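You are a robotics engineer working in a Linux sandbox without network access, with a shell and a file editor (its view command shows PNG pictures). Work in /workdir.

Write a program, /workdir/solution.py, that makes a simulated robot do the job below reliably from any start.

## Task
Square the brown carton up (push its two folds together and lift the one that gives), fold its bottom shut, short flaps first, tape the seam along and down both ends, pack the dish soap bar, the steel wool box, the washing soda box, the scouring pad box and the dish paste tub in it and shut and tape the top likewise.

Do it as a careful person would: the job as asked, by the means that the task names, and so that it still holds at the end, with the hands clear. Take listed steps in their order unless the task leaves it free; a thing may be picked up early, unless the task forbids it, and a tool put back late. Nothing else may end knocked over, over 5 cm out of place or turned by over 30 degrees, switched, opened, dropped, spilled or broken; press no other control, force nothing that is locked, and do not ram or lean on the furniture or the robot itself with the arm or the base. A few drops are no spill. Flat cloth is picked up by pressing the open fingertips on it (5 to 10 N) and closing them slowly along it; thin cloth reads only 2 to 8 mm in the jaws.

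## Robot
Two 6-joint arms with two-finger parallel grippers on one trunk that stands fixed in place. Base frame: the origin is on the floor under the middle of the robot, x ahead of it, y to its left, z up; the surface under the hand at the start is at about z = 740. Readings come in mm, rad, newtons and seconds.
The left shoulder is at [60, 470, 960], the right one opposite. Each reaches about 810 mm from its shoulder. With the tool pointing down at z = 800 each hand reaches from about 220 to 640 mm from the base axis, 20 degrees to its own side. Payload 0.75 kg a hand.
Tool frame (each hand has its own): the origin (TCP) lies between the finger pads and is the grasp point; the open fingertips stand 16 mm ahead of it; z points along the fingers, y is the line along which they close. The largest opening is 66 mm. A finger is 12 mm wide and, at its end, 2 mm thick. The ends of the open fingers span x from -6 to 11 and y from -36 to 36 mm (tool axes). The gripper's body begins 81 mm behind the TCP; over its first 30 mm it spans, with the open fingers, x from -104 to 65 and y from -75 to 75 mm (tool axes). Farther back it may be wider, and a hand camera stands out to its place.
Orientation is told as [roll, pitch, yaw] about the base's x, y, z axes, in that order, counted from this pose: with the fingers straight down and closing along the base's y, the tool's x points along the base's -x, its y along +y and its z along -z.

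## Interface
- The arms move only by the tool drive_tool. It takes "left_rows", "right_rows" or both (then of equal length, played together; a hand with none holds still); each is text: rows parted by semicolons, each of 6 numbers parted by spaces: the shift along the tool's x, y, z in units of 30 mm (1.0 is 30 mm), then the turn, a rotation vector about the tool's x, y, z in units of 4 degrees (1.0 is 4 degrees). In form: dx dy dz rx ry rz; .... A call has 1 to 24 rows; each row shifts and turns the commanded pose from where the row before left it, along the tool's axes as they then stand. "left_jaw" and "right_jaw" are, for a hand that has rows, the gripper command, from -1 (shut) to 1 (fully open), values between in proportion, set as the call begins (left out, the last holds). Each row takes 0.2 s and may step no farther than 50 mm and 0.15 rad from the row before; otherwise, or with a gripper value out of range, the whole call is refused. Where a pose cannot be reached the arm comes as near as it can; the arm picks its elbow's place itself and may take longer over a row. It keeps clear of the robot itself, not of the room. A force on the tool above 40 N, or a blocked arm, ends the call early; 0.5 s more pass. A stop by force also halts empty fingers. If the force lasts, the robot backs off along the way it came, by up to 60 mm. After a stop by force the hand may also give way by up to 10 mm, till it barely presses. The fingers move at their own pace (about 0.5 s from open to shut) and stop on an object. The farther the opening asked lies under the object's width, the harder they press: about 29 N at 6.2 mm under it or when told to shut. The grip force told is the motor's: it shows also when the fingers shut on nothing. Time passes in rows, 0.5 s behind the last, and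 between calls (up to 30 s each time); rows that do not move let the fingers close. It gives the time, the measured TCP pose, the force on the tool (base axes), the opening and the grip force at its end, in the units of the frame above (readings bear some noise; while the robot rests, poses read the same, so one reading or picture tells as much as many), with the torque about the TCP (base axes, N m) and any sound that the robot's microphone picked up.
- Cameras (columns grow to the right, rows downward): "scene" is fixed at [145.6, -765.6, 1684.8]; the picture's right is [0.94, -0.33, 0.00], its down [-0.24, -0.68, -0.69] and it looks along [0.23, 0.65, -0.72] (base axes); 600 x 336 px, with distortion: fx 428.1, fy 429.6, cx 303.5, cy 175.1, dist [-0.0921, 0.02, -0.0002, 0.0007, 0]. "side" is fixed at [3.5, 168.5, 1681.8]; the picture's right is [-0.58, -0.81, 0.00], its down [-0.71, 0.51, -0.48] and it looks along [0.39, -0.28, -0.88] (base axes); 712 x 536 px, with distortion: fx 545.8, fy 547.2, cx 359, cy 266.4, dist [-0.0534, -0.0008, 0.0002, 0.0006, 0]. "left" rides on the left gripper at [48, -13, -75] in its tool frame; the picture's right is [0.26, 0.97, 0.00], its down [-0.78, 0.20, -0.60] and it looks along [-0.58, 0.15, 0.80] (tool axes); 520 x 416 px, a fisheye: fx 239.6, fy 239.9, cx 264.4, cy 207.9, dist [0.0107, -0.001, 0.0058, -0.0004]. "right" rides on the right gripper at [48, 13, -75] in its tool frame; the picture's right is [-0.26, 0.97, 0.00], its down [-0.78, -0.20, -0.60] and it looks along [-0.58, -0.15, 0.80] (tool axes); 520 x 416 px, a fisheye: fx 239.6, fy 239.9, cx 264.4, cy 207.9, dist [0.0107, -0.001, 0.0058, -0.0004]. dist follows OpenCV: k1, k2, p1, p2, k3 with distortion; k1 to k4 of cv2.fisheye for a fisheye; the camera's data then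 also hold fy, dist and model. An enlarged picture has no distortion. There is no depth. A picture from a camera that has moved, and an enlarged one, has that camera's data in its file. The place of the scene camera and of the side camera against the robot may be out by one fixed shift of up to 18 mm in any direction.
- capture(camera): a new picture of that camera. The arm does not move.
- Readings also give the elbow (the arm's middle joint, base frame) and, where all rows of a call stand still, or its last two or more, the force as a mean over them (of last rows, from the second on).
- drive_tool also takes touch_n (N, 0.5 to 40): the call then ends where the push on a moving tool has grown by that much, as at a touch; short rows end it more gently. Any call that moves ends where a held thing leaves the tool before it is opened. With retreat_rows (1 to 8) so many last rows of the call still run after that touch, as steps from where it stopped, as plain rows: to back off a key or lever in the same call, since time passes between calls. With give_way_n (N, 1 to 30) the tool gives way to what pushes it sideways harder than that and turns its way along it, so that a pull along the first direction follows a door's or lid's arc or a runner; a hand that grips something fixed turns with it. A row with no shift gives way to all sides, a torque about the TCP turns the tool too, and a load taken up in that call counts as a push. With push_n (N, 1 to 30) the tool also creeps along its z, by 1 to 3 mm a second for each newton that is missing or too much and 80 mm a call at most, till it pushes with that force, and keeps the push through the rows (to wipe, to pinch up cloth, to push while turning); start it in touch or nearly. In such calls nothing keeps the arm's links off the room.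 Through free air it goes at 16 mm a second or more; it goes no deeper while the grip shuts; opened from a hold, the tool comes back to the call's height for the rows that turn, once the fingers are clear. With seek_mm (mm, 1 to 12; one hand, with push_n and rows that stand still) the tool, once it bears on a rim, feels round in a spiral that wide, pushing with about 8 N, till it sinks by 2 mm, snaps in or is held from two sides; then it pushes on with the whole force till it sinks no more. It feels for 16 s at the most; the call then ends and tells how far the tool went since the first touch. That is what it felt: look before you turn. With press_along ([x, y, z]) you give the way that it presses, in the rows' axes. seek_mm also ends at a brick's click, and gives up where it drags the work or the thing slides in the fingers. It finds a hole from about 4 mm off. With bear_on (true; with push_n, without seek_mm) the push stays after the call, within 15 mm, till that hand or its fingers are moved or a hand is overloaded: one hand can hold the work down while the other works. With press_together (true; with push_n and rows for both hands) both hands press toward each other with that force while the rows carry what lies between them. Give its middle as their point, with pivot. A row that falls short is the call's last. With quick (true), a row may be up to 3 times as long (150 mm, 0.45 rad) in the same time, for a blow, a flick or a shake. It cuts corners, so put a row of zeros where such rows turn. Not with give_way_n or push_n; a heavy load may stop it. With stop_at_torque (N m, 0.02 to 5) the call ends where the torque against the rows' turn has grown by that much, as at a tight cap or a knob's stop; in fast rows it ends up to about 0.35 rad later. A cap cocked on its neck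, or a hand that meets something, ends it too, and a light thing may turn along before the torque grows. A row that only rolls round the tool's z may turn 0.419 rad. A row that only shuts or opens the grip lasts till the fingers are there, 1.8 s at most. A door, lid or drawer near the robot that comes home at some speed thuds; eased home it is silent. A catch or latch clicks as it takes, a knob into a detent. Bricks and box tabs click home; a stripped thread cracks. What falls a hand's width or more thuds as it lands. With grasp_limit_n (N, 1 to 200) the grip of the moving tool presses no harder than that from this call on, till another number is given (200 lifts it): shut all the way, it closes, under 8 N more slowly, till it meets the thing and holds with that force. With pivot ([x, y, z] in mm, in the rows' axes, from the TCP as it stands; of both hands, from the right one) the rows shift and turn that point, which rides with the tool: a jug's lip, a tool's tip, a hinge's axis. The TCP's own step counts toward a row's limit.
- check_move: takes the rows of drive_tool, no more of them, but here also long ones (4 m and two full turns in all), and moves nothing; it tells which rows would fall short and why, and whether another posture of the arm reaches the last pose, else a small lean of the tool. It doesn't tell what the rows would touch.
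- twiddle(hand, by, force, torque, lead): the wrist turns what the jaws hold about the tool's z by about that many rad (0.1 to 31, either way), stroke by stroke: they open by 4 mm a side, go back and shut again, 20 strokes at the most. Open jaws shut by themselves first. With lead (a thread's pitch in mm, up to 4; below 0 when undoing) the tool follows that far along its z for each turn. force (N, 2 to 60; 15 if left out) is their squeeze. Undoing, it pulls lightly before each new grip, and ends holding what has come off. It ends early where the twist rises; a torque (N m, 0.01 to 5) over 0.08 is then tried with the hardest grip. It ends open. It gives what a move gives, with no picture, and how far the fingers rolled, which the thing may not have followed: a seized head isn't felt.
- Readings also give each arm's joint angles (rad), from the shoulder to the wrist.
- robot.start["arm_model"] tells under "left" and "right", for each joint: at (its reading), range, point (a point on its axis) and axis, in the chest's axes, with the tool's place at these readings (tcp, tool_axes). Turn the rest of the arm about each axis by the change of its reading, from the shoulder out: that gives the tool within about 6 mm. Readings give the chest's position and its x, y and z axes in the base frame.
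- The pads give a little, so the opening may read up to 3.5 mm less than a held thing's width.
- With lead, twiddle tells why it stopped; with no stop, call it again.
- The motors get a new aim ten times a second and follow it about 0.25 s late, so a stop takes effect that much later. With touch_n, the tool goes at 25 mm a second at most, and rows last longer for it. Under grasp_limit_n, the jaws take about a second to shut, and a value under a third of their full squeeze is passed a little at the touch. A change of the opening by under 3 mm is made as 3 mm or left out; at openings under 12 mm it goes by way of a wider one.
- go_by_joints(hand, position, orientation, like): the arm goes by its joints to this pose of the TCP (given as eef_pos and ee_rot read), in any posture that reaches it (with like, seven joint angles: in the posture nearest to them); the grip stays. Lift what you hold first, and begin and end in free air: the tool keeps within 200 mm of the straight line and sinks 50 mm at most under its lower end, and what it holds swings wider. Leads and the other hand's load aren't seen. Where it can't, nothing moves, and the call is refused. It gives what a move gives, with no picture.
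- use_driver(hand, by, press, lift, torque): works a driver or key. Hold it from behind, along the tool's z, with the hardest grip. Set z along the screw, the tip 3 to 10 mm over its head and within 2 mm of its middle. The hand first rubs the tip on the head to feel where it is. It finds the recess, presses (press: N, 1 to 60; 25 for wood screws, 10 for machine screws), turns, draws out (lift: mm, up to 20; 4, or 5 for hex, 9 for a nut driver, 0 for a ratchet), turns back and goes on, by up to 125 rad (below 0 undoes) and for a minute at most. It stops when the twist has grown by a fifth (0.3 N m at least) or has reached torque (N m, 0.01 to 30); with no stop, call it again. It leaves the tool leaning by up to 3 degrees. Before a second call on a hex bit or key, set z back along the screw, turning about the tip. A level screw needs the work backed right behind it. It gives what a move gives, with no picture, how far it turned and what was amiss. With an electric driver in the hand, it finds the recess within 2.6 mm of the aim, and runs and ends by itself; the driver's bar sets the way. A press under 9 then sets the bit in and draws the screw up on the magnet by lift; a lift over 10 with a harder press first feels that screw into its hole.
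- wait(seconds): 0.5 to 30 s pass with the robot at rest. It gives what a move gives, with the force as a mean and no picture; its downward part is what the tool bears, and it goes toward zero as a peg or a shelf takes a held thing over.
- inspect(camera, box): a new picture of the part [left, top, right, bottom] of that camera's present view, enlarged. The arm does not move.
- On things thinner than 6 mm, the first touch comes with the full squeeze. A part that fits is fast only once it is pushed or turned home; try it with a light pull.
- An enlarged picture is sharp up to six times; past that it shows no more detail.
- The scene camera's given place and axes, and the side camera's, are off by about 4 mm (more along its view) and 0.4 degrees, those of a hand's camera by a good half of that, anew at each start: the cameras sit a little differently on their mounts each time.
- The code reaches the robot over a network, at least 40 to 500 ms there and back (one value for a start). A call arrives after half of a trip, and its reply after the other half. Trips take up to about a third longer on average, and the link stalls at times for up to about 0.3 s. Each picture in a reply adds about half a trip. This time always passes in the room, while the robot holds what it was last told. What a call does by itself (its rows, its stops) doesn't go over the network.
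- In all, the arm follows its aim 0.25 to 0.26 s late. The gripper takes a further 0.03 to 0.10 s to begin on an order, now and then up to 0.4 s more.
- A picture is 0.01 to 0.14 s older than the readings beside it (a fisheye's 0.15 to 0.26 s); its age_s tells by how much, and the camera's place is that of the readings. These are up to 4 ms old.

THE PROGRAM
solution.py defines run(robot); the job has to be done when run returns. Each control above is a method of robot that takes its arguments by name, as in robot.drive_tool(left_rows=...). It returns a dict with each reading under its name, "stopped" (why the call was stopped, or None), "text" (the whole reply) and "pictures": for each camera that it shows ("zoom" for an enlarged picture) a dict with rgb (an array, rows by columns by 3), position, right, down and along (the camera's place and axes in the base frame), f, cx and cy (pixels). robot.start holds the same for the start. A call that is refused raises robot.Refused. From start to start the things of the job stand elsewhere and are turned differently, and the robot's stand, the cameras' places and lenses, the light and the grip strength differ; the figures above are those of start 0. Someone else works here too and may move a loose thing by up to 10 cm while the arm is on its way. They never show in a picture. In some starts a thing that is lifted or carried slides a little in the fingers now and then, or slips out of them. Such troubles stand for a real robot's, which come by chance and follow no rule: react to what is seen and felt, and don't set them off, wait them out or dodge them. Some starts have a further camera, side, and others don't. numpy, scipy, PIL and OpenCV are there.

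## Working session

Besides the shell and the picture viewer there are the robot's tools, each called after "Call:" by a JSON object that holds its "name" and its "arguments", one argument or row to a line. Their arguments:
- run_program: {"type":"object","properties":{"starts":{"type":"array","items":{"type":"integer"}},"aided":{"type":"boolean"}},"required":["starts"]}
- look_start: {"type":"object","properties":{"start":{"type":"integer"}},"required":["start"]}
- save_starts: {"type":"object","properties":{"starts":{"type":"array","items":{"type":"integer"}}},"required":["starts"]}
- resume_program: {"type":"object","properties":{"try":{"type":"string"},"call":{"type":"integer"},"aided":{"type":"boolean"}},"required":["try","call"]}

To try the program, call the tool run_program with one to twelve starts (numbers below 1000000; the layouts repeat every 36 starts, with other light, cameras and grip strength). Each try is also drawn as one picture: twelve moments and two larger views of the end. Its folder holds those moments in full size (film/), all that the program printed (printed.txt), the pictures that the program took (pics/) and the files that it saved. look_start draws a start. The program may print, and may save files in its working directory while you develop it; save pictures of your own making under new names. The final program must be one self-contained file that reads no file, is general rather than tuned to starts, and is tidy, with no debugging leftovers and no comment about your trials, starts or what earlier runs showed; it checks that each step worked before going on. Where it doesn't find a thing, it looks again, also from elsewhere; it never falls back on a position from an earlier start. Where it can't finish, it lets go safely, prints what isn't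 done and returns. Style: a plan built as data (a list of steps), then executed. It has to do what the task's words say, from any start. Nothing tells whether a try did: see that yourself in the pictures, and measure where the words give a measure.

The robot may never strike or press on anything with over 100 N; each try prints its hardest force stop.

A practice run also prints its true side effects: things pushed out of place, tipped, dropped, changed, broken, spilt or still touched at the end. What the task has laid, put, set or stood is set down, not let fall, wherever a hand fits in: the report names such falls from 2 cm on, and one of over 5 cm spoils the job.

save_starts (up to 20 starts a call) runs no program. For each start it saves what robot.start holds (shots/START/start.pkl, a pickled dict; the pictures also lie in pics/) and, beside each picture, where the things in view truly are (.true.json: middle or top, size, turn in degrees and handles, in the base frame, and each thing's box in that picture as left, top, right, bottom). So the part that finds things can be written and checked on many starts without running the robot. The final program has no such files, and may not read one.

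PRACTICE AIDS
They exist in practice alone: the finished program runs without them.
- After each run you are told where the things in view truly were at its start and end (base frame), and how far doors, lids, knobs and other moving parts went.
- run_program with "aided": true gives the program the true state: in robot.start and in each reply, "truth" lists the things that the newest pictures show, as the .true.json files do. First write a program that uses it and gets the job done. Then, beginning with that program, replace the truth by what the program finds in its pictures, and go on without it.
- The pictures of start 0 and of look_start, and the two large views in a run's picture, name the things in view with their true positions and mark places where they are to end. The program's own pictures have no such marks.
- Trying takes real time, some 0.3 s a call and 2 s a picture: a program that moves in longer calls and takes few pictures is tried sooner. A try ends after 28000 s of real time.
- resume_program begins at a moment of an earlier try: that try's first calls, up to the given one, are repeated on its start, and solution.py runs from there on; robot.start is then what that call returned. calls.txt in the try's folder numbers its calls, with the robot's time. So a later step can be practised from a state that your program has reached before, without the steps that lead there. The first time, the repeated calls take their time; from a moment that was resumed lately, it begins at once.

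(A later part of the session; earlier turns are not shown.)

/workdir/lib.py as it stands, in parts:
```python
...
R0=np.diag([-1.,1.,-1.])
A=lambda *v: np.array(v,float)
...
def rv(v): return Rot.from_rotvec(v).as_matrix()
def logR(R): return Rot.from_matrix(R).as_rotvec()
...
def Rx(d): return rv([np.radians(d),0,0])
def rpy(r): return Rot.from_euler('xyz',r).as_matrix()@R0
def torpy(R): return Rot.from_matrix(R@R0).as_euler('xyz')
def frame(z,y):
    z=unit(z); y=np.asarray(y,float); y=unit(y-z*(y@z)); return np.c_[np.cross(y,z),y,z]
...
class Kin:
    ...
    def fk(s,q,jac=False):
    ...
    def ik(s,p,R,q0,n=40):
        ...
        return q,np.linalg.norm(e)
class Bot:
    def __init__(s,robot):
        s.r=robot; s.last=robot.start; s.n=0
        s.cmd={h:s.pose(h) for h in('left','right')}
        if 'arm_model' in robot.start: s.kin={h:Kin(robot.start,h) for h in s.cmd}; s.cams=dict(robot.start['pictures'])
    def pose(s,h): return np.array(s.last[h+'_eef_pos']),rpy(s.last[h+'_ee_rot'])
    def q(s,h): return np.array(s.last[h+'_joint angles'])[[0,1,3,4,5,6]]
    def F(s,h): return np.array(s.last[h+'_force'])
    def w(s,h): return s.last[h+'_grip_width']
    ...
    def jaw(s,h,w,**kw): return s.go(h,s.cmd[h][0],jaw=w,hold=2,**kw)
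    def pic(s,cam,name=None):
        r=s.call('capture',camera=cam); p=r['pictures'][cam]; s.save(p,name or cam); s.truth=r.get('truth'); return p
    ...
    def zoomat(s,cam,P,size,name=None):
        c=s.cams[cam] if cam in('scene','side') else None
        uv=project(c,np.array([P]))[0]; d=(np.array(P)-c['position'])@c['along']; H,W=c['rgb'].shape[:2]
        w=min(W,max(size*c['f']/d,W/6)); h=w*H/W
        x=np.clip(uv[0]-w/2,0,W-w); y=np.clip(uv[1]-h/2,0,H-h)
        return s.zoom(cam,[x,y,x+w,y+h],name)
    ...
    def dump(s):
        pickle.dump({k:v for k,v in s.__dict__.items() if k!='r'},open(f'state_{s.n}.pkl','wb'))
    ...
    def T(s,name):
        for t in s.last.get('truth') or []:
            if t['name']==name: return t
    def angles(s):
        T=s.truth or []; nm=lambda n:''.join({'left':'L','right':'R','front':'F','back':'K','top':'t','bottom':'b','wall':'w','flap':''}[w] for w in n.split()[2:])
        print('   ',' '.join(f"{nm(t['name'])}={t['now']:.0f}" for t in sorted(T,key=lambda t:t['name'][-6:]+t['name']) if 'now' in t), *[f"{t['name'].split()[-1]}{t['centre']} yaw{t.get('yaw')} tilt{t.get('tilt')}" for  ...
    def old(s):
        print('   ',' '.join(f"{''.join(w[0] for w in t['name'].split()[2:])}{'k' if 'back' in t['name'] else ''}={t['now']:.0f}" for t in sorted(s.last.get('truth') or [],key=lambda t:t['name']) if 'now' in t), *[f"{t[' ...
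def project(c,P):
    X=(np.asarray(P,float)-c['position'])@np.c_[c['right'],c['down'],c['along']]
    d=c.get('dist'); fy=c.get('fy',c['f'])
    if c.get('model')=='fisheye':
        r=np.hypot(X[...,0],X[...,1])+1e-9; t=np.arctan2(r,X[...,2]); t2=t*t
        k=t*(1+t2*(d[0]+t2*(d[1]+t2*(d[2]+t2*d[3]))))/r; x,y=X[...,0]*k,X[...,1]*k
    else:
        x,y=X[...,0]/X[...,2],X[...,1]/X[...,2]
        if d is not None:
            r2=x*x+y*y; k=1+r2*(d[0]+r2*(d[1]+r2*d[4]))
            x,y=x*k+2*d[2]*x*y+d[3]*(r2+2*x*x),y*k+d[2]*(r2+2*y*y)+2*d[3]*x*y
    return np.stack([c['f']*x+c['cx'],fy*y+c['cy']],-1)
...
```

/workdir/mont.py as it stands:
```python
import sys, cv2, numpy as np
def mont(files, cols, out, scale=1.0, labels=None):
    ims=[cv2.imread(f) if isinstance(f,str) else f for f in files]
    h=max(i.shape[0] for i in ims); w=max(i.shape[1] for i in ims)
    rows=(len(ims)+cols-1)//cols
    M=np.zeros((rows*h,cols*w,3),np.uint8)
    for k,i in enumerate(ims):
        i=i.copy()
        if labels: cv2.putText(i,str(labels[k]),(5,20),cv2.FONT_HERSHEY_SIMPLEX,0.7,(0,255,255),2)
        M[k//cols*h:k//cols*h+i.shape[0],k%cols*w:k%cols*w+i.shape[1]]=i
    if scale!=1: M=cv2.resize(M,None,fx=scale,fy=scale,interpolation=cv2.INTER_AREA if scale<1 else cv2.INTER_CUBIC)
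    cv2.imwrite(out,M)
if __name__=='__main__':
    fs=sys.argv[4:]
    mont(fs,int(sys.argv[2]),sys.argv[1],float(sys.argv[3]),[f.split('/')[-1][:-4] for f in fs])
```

```bash
cd /workdir; python3 - <<'E'
s=open('lib.py').read()
a=s.index('class Bot:'); e=s.index('    def pic(s,cam')
new='''LAG=A(2.5,8.,7.,1.,4.,2.)/1000
CAL20={'left':np.radians([.9,.5,-.5,-2.2,-.3,3.4]),'right':np.radians([.3,.1,0,-.5,-.3,.2])}
class Bot:
    def __init__(s,robot,cal=None):
        s.r=robot; s.last=robot.start; s.n=0; s.truth=None
        if 'arm_model' not in robot.start: return
        H=('left','right')
        s.kin={h:Kin(robot.start,h) for h in H}; s.cams=dict(robot.start['pictures'])
        s.dq=cal or {h:np.zeros(6) for h in H}
        s.cmd={h:s.read(h) for h in H}; s.qa={h:s.q(h) for h in H}; s.aim={h:s.pose(h) for h in H}
        s.dirn={h:np.zeros(6) for h in H}; s.trim={h:np.zeros(6) for h in H}
    def read(s,h): return np.array(s.last[h+'_eef_pos']),rpy(s.last[h+'_ee_rot'])
    def q(s,h):
        q=np.array(s.last[h+'_joint angles'])[[0,1,3,4,5,6]]
        return s.kin[h].ik(*s.read(h),q,2)[0]+s.dq[h]
    def pose(s,h): return s.kin[h].fk(s.q(h))
    def F(s,h): return np.array(s.last[h+'_force'])
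    def M(s,h): return np.array(s.last[h+'_moment'])
    def w(s,h): return s.last[h+'_grip_width']
    def call(s,name,**k):
        r=getattr(s.r,name)(**k); s.n+=1
        if 'left_eef_pos' in r: s.last=r
        ex=[l for l in r['text'].split('\\n') if not l.startswith(('t:','left_','right_','chest','left joints','right joints','truth')) and 'of its own' not in l and l!='taken' and l.strip()]
        if ex: print(f'  [{s.n}]',' | '.join(ex).replace('the force on the tool changed by as much as was asked','touch').split('; the commanded')[0][:200])
        return r
    def report(s,tag='',hs=('left','right')):
        for h in hs:
            p,R=s.pose(h); c,C=s.aim[h]
            print(f"#{s.n} {tag} {h[0]} p{p} dp{p-c} dr{np.degrees(logR(R@C.T))} F{s.F(h)} w{s.w(h)} g{s.last[h+'_grasp_force']}")
    def command(s,h,q,dirn):
        _,_,_,P=s.kin[h].fk(q,True); load=np.hypot(*(P[4]-P[1])[:2])/62
        lag=LAG+A(0,1.3e-3*load,0,0,0,0); sag=A(0,1.8e-3*load-4.9e-3,0,0,0,0)
        return s.kin[h].fk(q-s.dq[h]+lag*dirn-sag+s.trim[h])
    def path(s,left=None,right=None,step=30,ang=6,hold=0,jaws={},comp=True,**kw):
        W={h:w for h,w in(('left',left),('right',right)) if w}
        cur={h:s.aim[h] for h in W}; seq={h:[] for h in W}
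        for i in range(max(len(w) for w in W.values())):
            tg={h:W[h][min(i,len(W[h])-1)] for h in W}
            tg={h:(np.array(t[0],float),cur[h][1] if t[1] is None else t[1]) for h,t in tg.items()}
            n=1
            for h in W:
                n=max(n,int(np.ceil(np.linalg.norm(tg[h][0]-cur[h][0])/step-1e-6)),int(np.ceil(np.degrees(np.linalg.norm(logR(cur[h][1].T@tg[h][1])))/ang-1e-6)))
            for h in W:
                (p0,Ra),(p1,Rb)=cur[h],tg[h]; v=logR(Ra.T@Rb)
                seq[h]+=[(p0+(p1-p0)*k/n,Ra@rv(v*k/n)) for k in range(1,n+1)]
                cur[h]=tg[h]
        for h in W: seq[h]+=[seq[h][-1]]*hold
        S={}
        for h in W:
            q=s.qa[h]; d=s.dirn[h]; m=9; worst=0; dq=0; S[h]=[]
            for p1,R1 in seq[h]:
                q1,e=s.kin[h].ik(p1,R1,q); dq=max(dq,np.abs(q1-q).max()); m=min(m,abs(q1[4])); worst=max(worst,e)
                if comp: d=np.clip(d+(q1-q)/0.005,-1,1)
                q=q1; S[h].append(((p1,R1),q,d,s.command(h,q,d)))
            if m<0.15 or worst>1 or dq>0.5: print(f'IKWARN #{s.n+1} {h} minq5 {m:.2f} err {worst:.0f} dq {dq:.2f} q',np.round(q,2).tolist())
        return s.play(S,jaws,**kw)
    def play(s,S,jaws={},**kw):
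        N=len(next(iter(S.values()))); nc=-(-N//24); sz=-(-N//nc)
        for a in range(0,N,sz):
            k=dict(kw); c0=dict(s.cmd)
            for h in S:
                p,R=s.cmd[h]; rows=[]
                for _,_,_,(p1,R1) in S[h][a:a+sz]:
                    d=R.T@(p1-p); w=logR(R.T@R1); d*=min(1,49/(np.linalg.norm(d)+1e-9)); w*=min(1,0.148/(np.linalg.norm(w)+1e-9))
                    rows.append(' '.join(f'{x:.5f}' for x in np.r_[d/30,np.degrees(w)/4])); p,R=p+R@d,R@rv(w)
                k[h+'_rows']=';'.join(rows); s.cmd[h]=(p,R)
                if h in jaws: k[h+'_jaw']=float(np.clip(jaws[h]/33-1,-1,1))
            r=s.call('drive_tool',**k)
            if r['stopped'] or 'out of reach' in r['text']:
                for h in S:
                    pts=[c0[h]]+[x[3] for x in S[h][a:a+sz]]; p=s.read(h)[0]; best=None
                    for i,((pa,Ra),(pb,Rb)) in enumerate(zip(pts,pts[1:])):
                        d=pb-pa; t=np.clip((p-pa)@d/max(d@d,1e-6),0,1); c=pa+t*d; e=np.linalg.norm(c-p)
                        if best is None or e<best[0]: best=(e,c,Ra@rv(t*logR(Ra.T@Rb)),i)
                    s.cmd[h]=best[1:3]; s.qa[h]=s.q(h); s.aim[h]=(s.pose(h)[0],S[h][a+best[3]][0][1]); s.dirn[h]=S[h][a+best[3]][2]*0
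                s.report('stop',list(S))
                return False
            for h in S: s.aim[h],s.qa[h],s.dirn[h],_=S[h][min(a+sz,N)-1]
            if 'push_n' in kw or 'give_way_n' in kw:
                for h in S: s.cmd[h]=s.read(h); s.qa[h]=s.q(h); s.aim[h]=s.pose(h); s.dirn[h]=np.zeros(6)
        return True
    def settle(s,*hs,tol=1.5,n=3):
        for _ in range(n):
            S={}
            for h in hs:
                if np.linalg.norm(s.pose(h)[0]-s.aim[h][0])<tol: continue
                e=s.qa[h]-s.q(h); d=s.dirn[h].copy(); big=abs(e)>0.0015
                same=big&(np.sign(e)*d>0.5); s.trim[h]=s.trim[h]+e*same+e*big*~same*0.5; d[big]=np.sign(e[big])
                S[h]=[(s.aim[h],s.qa[h],d,s.command(h,s.qa[h],d))]*2
            if not S: break
            s.play(S)
    def go(s,h,p,R=None,jaw=None,**kw):
        return s.path(**{h:[(p,R)]},jaws={} if jaw is None else {h:jaw},**kw)
    def rel(s,h,d,**kw): return s.go(h,s.aim[h][0]+np.array(d,float),**kw)
    def jaw(s,h,w,**kw): return s.go(h,s.aim[h][0],jaw=w,hold=2,**kw)
    def joints(s,h,p,R,like=None):
        q,e=s.kin[h].ik(A(*p),R,s.qa[h] if like is None else like,100); pc,Rc=s.command(h,q,np.zeros(6))
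        s.call('go_by_joints',hand=h,position=pc.tolist(),orientation=torpy(Rc).tolist(),like=np.insert(q,2,0).tolist())
        s.cmd[h]=(pc,Rc); s.aim[h]=(A(*p),R); s.qa[h]=q; s.dirn[h]=np.zeros(6)
'''
s=s[:a]+new+s[e:]
a=s.index('    def old(s):'); e=s.index('def project(c,P)')
s=s[:a]+s[e:]
open('lib.py','w').write(s)
E
cat > solution.py <<'E'
import sys; sys.path.insert(0,'/workdir')
from lib import *
def run(robot):
    b=Bot(robot,CAL20); C=A(441,0,800)
    def see(): b.zoomat('side',C,520); b.angles()
    RL=frame([0.,-0.3,-1],[1,0,0]); RR=frame([0.,0.15,-1],[-1,0,0])
    b.path(left=[([441,190,800],RL)],right=[([441,-187,800],RR)],jaws={'left':50,'right':50}); b.report()
    b.path(left=[([441,190,760],RL)],right=[([441,-187,758],RR)],step=10); b.report()
    b.settle('left','right'); b.report()
    b.path(left=[([441,178,760],RL)],right=[([441,-172,758],RR)],step=4); b.report(); see()
    for a0,a1 in((0,20),(20,45),(45,90),(90,120)):
        pts=[([441,-30-136*np.cos(np.radians(a)),756+134*np.sin(np.radians(a))],Rx(min(a,90)*0.4)@RR) for a in np.linspace(a0,a1,6)[1:]]
        b.path(right=pts,step=8); b.report(str(a1)); see()
    b.rel('right',[0,-100,0],step=8); see()
    b.rel('right',[0,-60,60],step=8); see()
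    b.call('wait',seconds=10); see()
    b.dump()
E
```

```text
(no output)
```

Call:
{"name": "run_program", "arguments": {
  "starts": [20],
  "aided": true
}}

```text
start 20: the program ran to its end; ended at 38 s after 21 calls; force stops 1, the hardest at 40 N; side effects: none; picture: runs/010_start20/film.png
truly, at the start (base frame, mm): brown carton middle [441.0, 70.0, 742.0], turned -90.0 degrees; dish soap bar middle [344.0, -255.0, 755.0], turned -88.0 degrees; brown carton inside top [396.0, 70.0, 813.0], turned -90.0 degrees; steel wool box middle [425.0, -255.0, 760.0], turned -92.0 degrees; washing soda box middle [506.0, -255.0, 758.0], turned -89.0 degrees; scouring pad box middle [587.0, -255.0, 759.0], turned -91.0 degrees; dish paste tub middle [650.0, -343.0, 759.0], turned -104.0 degrees; brown carton left wall middle [441.0, 100.0, 748.0], turned to 2.0 degrees (shut 90.0, open 0.0); brown carton left bottom flap middle [359.0, 100.0, 748.0], turned to 0.0 degrees (shut 90.0, open 0.0); folded blue t-shirt middle [461.0, -424.0, 770.0], turned -89.0 degrees; brown carton front bottom flap middle [355.0, 70.0, 742.0], turned to 0.0 degrees (shut 90.0, open 0.0); folded cream t-shirt middle [467.0, -419.0, 750.0], turned -91.0 degrees; brown carton left top flap middle [523.0, 100.0, 748.0], turned to 0.0 degrees (shut 90.0, open 0.0); brown carton front top flap middle [527.0, 70.0, 742.0], turned to 0.0 degrees (shut 90.0, open 0.0); brown carton back wall middle [441.0, -70.0, 751.0], turned to 178.0 degrees (shut 90.0, open 0.0); brown carton back bottom flap middle [355.0, -70.0, 751.0], turned to 0.0 degrees (shut 90.0, open 0.0)
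truly, at the end (base frame, mm): brown carton middle [454.0, 78.0, 742.0], turned -90.0 degrees; dish soap bar middle [344.0, -255.0, 755.0], turned -88.0 degrees; brown carton inside top [409.0, 78.0, 813.0], turned -90.0 degrees; steel wool box middle [425.0, -255.0, 760.0], turned -92.0 degrees; washing soda box middle [506.0, -255.0, 758.0], turned -89.0 degrees; scouring pad box middle [587.0, -255.0, 759.0], turned -91.0 degrees; dish paste tub middle [650.0, -343.0, 759.0], turned -104.0 degrees; brown carton left wall middle [453.0, 129.0, 793.0], turned to 43.1 degrees (shut 90.0, open 0.0); brown carton left top flap middle [536.0, 129.0, 793.0], turned to 0.0 degrees (shut 90.0, open 0.0); brown carton left bottom flap middle [371.0, 128.0, 793.0], turned to 0.0 degrees (shut 90.0, open 0.0); brown carton front top flap middle [540.0, 79.0, 742.0], turned to 0.2 degrees (shut 90.0, open 0.0); brown carton front bottom flap middle [367.0, 78.0, 742.0], turned to 0.1 degrees (shut 90.0, open 0.0); brown carton back wall middle [454.0, -24.0, 841.0], turned to 136.9 degrees (shut 90.0, open 0.0); brown carton right wall middle [454.0, -74.0, 790.0], turned to 43.1 degrees (shut 90.0, open 0.0); brown carton back top flap middle [540.0, -23.0, 841.0], turned to 0.0 degrees (shut 90.0, open 0.0); brown carton right top flap middle [537.0, -73.0, 790.0], turned to -0.0 degrees (shut 90.0, open 0.0)
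truly, parts that move: brown carton left wall turns from 90 (shut) to 0 (open) degrees: 2 at the start, 2 to 94 on the way, 43.1 at the end; brown carton left bottom flap turns from 90 (shut) to 0 (open) degrees: 0 at the start, 0 to 0 on the way, 0 at the end; brown carton front bottom flap turns from 90 (shut) to 0 (open) degrees: 0 at the start, 0 to 0.1 on the way, 0.1 at the end; brown carton left top flap turns from 90 (shut) to 0 (open) degrees: 0 at the start, 0 to 0 on the way, 0 at the end; brown carton front top flap turns from 90 (shut) to 0 (open) degrees: 0 at the start, 0 to 0.2 on the way, 0.2 at the end; brown carton back wall turns from 90 (shut) to 0 (open) degrees: 178 at the start, 86 to 178 on the way, 136.9 at the end; brown carton back bottom flap turns from 90 (shut) to 0 (open) degrees: 0 at the start, 0 to 0 on the way, 0 at the end; brown carton right wall turns from 90 (shut) to 0 (open) degrees: 2 at the start, 2 to 94 on the way, 43.1 at the end
0.0
#2  l p[438.6 189.3 762.3] dp[-2.4 -0.7  2.3] dr[-0.4  0.2 -0.1] F[-1.7  2.   3.1] w50.1 g0.0
#2  r p[ 442.2 -186.3  759. ] dp[1.2 0.7 1. ] dr[ 0.1 -0.5  0.3] F[0.7 0.9 3.2] w50.1 g0.1
#5  l p[441.4 189.7 759.4] dp[ 0.4 -0.3 -0.6] dr[ 0.1 -0.1 -0.3] F[ 7.2 -3.5 -3. ] w50.1 g0.0
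#5  r p[ 440.5 -186.9  757.4] dp[-0.5  0.1 -0.6] dr[-0.1  0.1  0.2] F[ 0.9  1.  -3.2] w50.1 g0.0
#6  l p[441.7 177.8 759.3] dp[ 0.7 -0.2 -0.7] dr[ 0.2 -0.3 -0. ] F[-7.9  5.4  2. ] w50.1 g0.1
#6  r p[ 441.9 -173.9  759.2] dp[ 0.9 -1.9  1.2] dr[ 0.1 -0.2 -0.1] F[-8.  -7.2  3.1] w50.1 g0.1
    Kw=178 Kb=0 Fb=0 Lb=0 Rb=-0 Kt=0 Lt=0 Lw=2 Rw=2 carton[441.0, 71.0, 742.0] yaw-90.0 tilt0
#8 20 l p[443.3 180.5 758.1] dp[ 2.3  2.5 -1.9] dr[ 0.4 -0.2  0.1] F[-5.   9.4  3.3] w50.1 g0.1
#8 20 r p[ 445.8 -169.3  797.4] dp[  4.8 -11.5  -4.4] dr[-1.2  0.  -0.2] F[ 7.4 -3.7 -3.9] w50.1 g0.1
    Kw=178 Fb=0 Lb=0 Rb=-0 Kt=0 Ft=0 Lt=0 Lw=2 Rw=2 carton[442.0, 75.0, 752.0] yaw-90.0 tilt6
#10 45 l p[444.4 183.4 758. ] dp[ 3.4  5.4 -2. ] dr[ 0.6 -0.2  0.2] F[-3.4 10.2  5.7] w50.1 g0.4
#10 45 r p[ 446.  -134.4  851.9] dp[ 5.  -8.2  1.1] dr[-0.6 -0.3 -0.2] F[ 0.6 -6.2 -1.2] w50.1 g0.1
    Kw=136 Fb=0 Lb=0 Rb=-0 Kt=0 Lt=0 Rt=-0 Lw=44 Rw=44 carton[444.0, 76.0, 742.0] yaw-90.0 tilt0
#12 90 l p[451.2 184.7 766.1] dp[10.2  6.7  6.1] dr[-0.3 -1.1  0.3] F[-4.  17.4 14.4] w50.4 g1.3
#12 90 r p[457.8 -45.8 895.2] dp[ 16.8 -15.8   5.2] dr[-0.6 -1.8 -1. ] F[ -5.5 -21.    7.9] w50.1 g0.1
    Kw=93 Lb=0 Rb=-0 Kt=0 Ft=0 Lt=0 Rt=-0 Lw=87 Rw=87 carton[444.0, 74.0, 742.0] yaw-90.0 tilt0
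  [14] stops so far: 1, the hardest at 40 N | stopped in row 6 (right hand): the force on the tool passed its limit at 40 N (the readings are from after the stop)
#14 stop r p[468.2 -29.1 896. ] dp[0. 0. 0.] dr[ 0.  -2.3 -1.4] F[7.2 4.2 3.7] w50.1 g0.0
#14 120 l p[460.7 197.7 766.3] dp[19.7 19.7  6.3] dr[-0.2 -1.3  1.7] F[2.  0.5 2. ] w50.1 g0.1
#14 120 r p[468.2 -29.1 896. ] dp[0. 0. 0.] dr[ 0.  -2.3 -1.4] F[7.2 4.2 3.7] w50.1 g0.0
    Kw=86 Lb=0 Rb=-0 Kt=0 Ft=0 Lt=0 Rt=-0 Lw=94 Rw=94 carton[454.0, 74.0, 742.0] yaw-90.0 tilt0
  [16] stops so far: 1, the hardest at 40 N
    Kw=89 Fb=0 Lb=0 Rb=-0 Ft=0 Lt=0 Rt=-0 Lw=91 Rw=91 carton[454.0, 75.0, 742.0] yaw-90.0 tilt0
  [18] stops so far: 1, the hardest at 40 N
    Kw=137 Fb=0 Lb=0 Kt=0 Ft=0 Lt=0 Rt=-0 Lw=43 Rw=43 carton[454.0, 78.0, 742.0] yaw-90.0 tilt0
  [20] stops so far: 1, the hardest at 40 N
    Kw=137 Fb=0 Lb=0 Kt=0 Ft=0 Lt=0 Rt=-0 Lw=43 Rw=43 carton[454.0, 78.0, 742.0] yaw-90.0 tilt0
```

```bash
cd /workdir; sed -i "s/'left joints','right joints','truth'/'left joints','right joints','truth','stops so far'/" lib.py; python3 mont.py v/a.png 3 0.9 runs/010_start20/0{09,11,13,15,17,19}_zside.png
```

```text
(no output)
```

View /workdir/v/a.png

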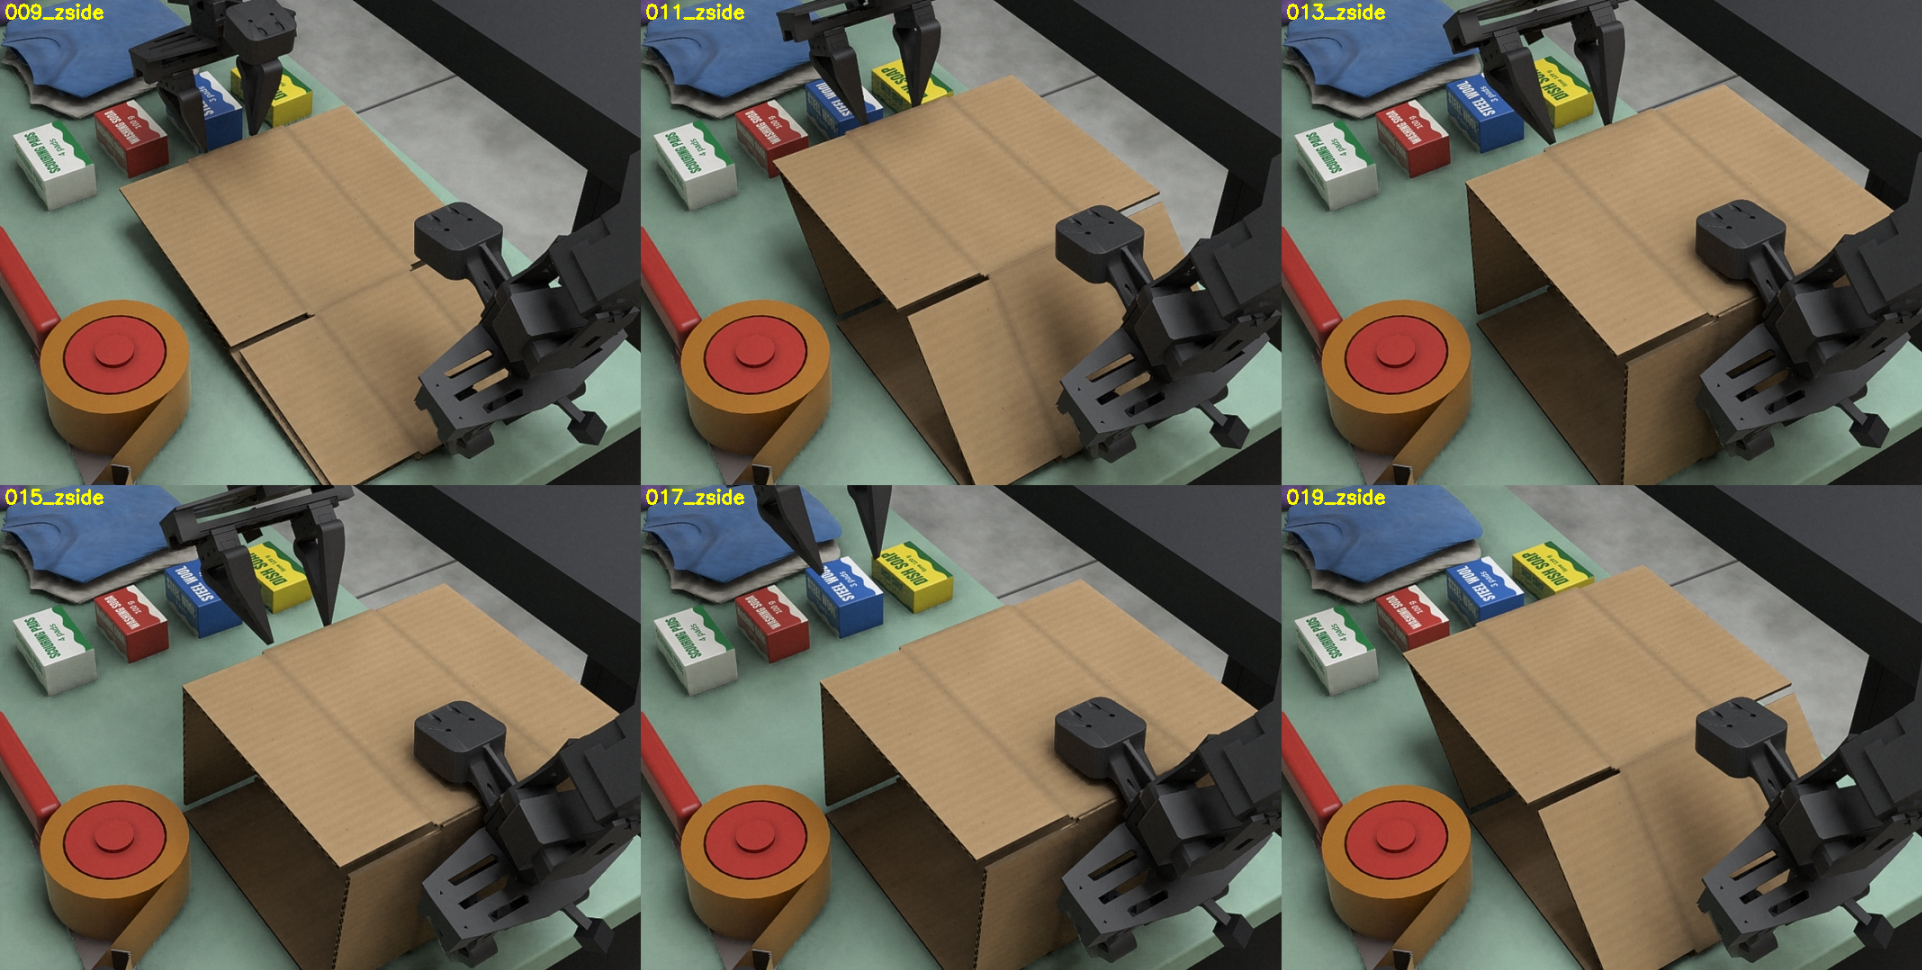

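```bash
cd /workdir
cat > solution.py <<'E'
import sys; sys.path.insert(0,'/workdir')
from lib import *
def T(psi,phi):
    a,f=np.radians([psi,phi]); return frame([np.cos(a)*np.cos(f),np.sin(a)*np.cos(f),-np.sin(f)],[-np.sin(a),np.cos(a),0])
def run(robot):
    b=Bot(robot,CAL20); C=A(600,-40,800)
    def see(C=C,s=450): b.zoomat('side',C,s); b.angles()
    b.go('left',[350,350,1000],R0)
    R=T(60,45)
    b.go('right',[640,-170,850],R); b.go('right',[677,-135,815],R); b.go('right',[677,-135,779],R,step=10); b.report('',['right']); see()
    R=T(65,48)
    b.go('right',[590,-125,779],R,step=10); see(); 
    b.go('right',[612,-125,779],R,step=10); b.go('right',[620,-108,768],R,step=10); b.settle('right'); see(); b.pic('right')
    b.jaw('right',0); b.report('',['right']); see()
    b.dump()
    b.rel('right',[0,0,60],step=10,hold=3); b.report('',['right']); see(); b.pic('right')
    b.go('right',[450,-150,1050],T(50,48),hold=3); b.report('',['right']); print(b.q('right')); b.pic('side'); b.pic('right')
    b.dump()
E
```

```text
(no output)
```

Call:
{"name": "run_program", "arguments": {
  "starts": [20],
  "aided": true
}}

```text
start 20: the program ran to its end; ended at 23 s after 22 calls; force stops 1, the hardest at 40 N; side effects: ct gun is still touched; picture: runs/011_start20/film.png
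truly, at the start (base frame, mm): brown carton middle [441.0, 70.0, 742.0], turned -90.0 degrees; dish soap bar middle [344.0, -255.0, 755.0], turned -88.0 degrees; brown carton inside top [396.0, 70.0, 813.0], turned -90.0 degrees; steel wool box middle [425.0, -255.0, 760.0], turned -92.0 degrees; washing soda box middle [506.0, -255.0, 758.0], turned -89.0 degrees; scouring pad box middle [587.0, -255.0, 759.0], turned -91.0 degrees; dish paste tub middle [650.0, -343.0, 759.0], turned -104.0 degrees; brown carton left wall middle [441.0, 100.0, 748.0], turned to 2.0 degrees (shut 90.0, open 0.0); brown carton left bottom flap middle [359.0, 100.0, 748.0], turned to 0.0 degrees (shut 90.0, open 0.0); folded blue t-shirt middle [461.0, -424.0, 770.0], turned -89.0 degrees; brown carton front bottom flap middle [355.0, 70.0, 742.0], turned to 0.0 degrees (shut 90.0, open 0.0); folded cream t-shirt middle [467.0, -419.0, 750.0], turned -91.0 degrees; brown carton left top flap middle [523.0, 100.0, 748.0], turned to 0.0 degrees (shut 90.0, open 0.0); brown carton front top flap middle [527.0, 70.0, 742.0], turned to 0.0 degrees (shut 90.0, open 0.0); brown carton back wall middle [441.0, -70.0, 751.0], turned to 178.0 degrees (shut 90.0, open 0.0); brown carton back bottom flap middle [355.0, -70.0, 751.0], turned to 0.0 degrees (shut 90.0, open 0.0)
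truly, at the end (base frame, mm): brown carton middle [440.0, 70.0, 742.0], turned -90.0 degrees; dish soap bar middle [344.0, -255.0, 755.0], turned -88.0 degrees; brown carton inside top [396.0, 70.0, 814.0], turned -90.0 degrees; steel wool box middle [425.0, -255.0, 760.0], turned -92.0 degrees; washing soda box middle [506.0, -255.0, 758.0], turned -89.0 degrees; scouring pad box middle [586.0, -255.0, 759.0], turned -90.0 degrees; dish paste tub middle [650.0, -343.0, 759.0], turned -104.0 degrees; brown carton right top flap middle [523.0, -100.0, 744.0], turned to -0.2 degrees (shut 90.0, open 0.0); brown carton back top flap middle [527.0, -70.0, 750.0], turned to 0.7 degrees (shut 90.0, open 0.0); red tape gun middle [587.0, -39.0, 787.0], turned 61.0 degrees; brown carton back wall middle [441.0, -70.0, 751.0], turned to 178.0 degrees (shut 90.0, open 0.0); brown carton front top flap middle [527.0, 70.0, 742.0], turned to 0.1 degrees (shut 90.0, open 0.0); brown carton back bottom flap middle [354.0, -70.0, 751.0], turned to 0.0 degrees (shut 90.0, open 0.0); brown carton left top flap middle [523.0, 100.0, 748.0], turned to -0.0 degrees (shut 90.0, open 0.0); brown carton left wall middle [440.0, 100.0, 748.0], turned to 2.0 degrees (shut 90.0, open 0.0); brown carton front bottom flap middle [354.0, 70.0, 742.0], turned to 0.0 degrees (shut 90.0, open 0.0)
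truly, parts that move: brown carton left wall turns from 90 (shut) to 0 (open) degrees: 2 at the start, 2 to 2 on the way, 2 at the end; brown carton left bottom flap turns from 90 (shut) to 0 (open) degrees: 0 at the start, 0 to 0 on the way, 0 at the end; brown carton front bottom flap turns from 90 (shut) to 0 (open) degrees: 0 at the start, 0 to 0 on the way, 0 at the end; brown carton left top flap turns from 90 (shut) to 0 (open) degrees: 0 at the start, 0 to 0 on the way, -0 at the end; brown carton front top flap turns from 90 (shut) to 0 (open) degrees: 0 at the start, 0 to 0.1 on the way, 0.1 at the end; brown carton back wall turns from 90 (shut) to 0 (open) degrees: 178 at the start, 178 to 178 on the way, 178 at the end; brown carton back bottom flap turns from 90 (shut) to 0 (open) degrees: 0 at the start, 0 to 0 on the way, 0 at the end; brown carton right wall turns from 90 (shut) to 0 (open) degrees: 2 at the start, 2 to 2 on the way, 2 at the end
#4  r p[ 677.4 -133.5  777.2] dp[ 0.4  1.5 -1.8] dr[-0.1  0.2  0.2] F[-12.2  -4.3   3.3] w66.0 g0.0
    Kw=178 Kb=0 Rb=-0 Kt=0 Ft=0 Lt=0 Rw=2 carton[441.0, 70.0, 742.0] yaw-90.0 tilt0 gun[661.0, -21.0, 769.0] yaw90.0 tilt0
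    Kw=178 Kb=0 Rb=-0 Kt=0 Ft=0 Lt=0 Lw=2 Rw=2 carton[441.0, 70.0, 742.0] yaw-90.0 tilt0 gun[636.0, -16.0, 769.0] yaw69.0 tilt0
    Kw=178 Kb=0 Rb=-0 Kt=0 Ft=0 Lt=0 Rw=2 carton[441.0, 70.0, 742.0] yaw-90.0 tilt0 gun[636.0, -16.0, 769.0] yaw69.0 tilt0
#15  r p[ 620.4 -108.6  767.8] dp[ 0.4 -0.6 -0.2] dr[-0.1 -0.1  0.1] F[4.4 2.9 0.7] w21.9 g32.7
    Kw=178 Kb=0 Fb=0 Kt=0 Ft=0 Lt=0 Lw=2 carton[441.0, 70.0, 742.0] yaw-90.0 tilt0 gun[642.0, -17.0, 769.0] yaw67.0 tilt0
#17  r p[ 615.5 -111.1  809.7] dp[ -4.5  -3.1 -18.3] dr[-1.   1.6  0. ] F[10.1  4.6 -8.3] w21.6 g33.2
    Kw=178 Kb=0 Fb=0 Kt=0 Ft=0 Lt=0 Lw=2 carton[441.0, 70.0, 742.0] yaw-90.0 tilt0 gun[639.0, -20.0, 795.0] yaw65.0 tilt10
  [20] stopped in row 5 (right hand): the force on the tool passed its limit at 40 N (the readings are from after the stop)
#20 stop r p[ 555.3 -128.7  791.5] dp[0. 0. 0.] dr[-4.8  7.8 -2.4] F[-6.3 -2.4 -1.9] w21.9 g33.6
#20  r p[ 555.3 -128.7  791.5] dp[0. 0. 0.] dr[-4.8  7.8 -2.4] F[-6.3 -2.4 -1.9] w21.9 g33.6
[ 0.5  0.8  1.3  0.7  0.6 -1. ]
```

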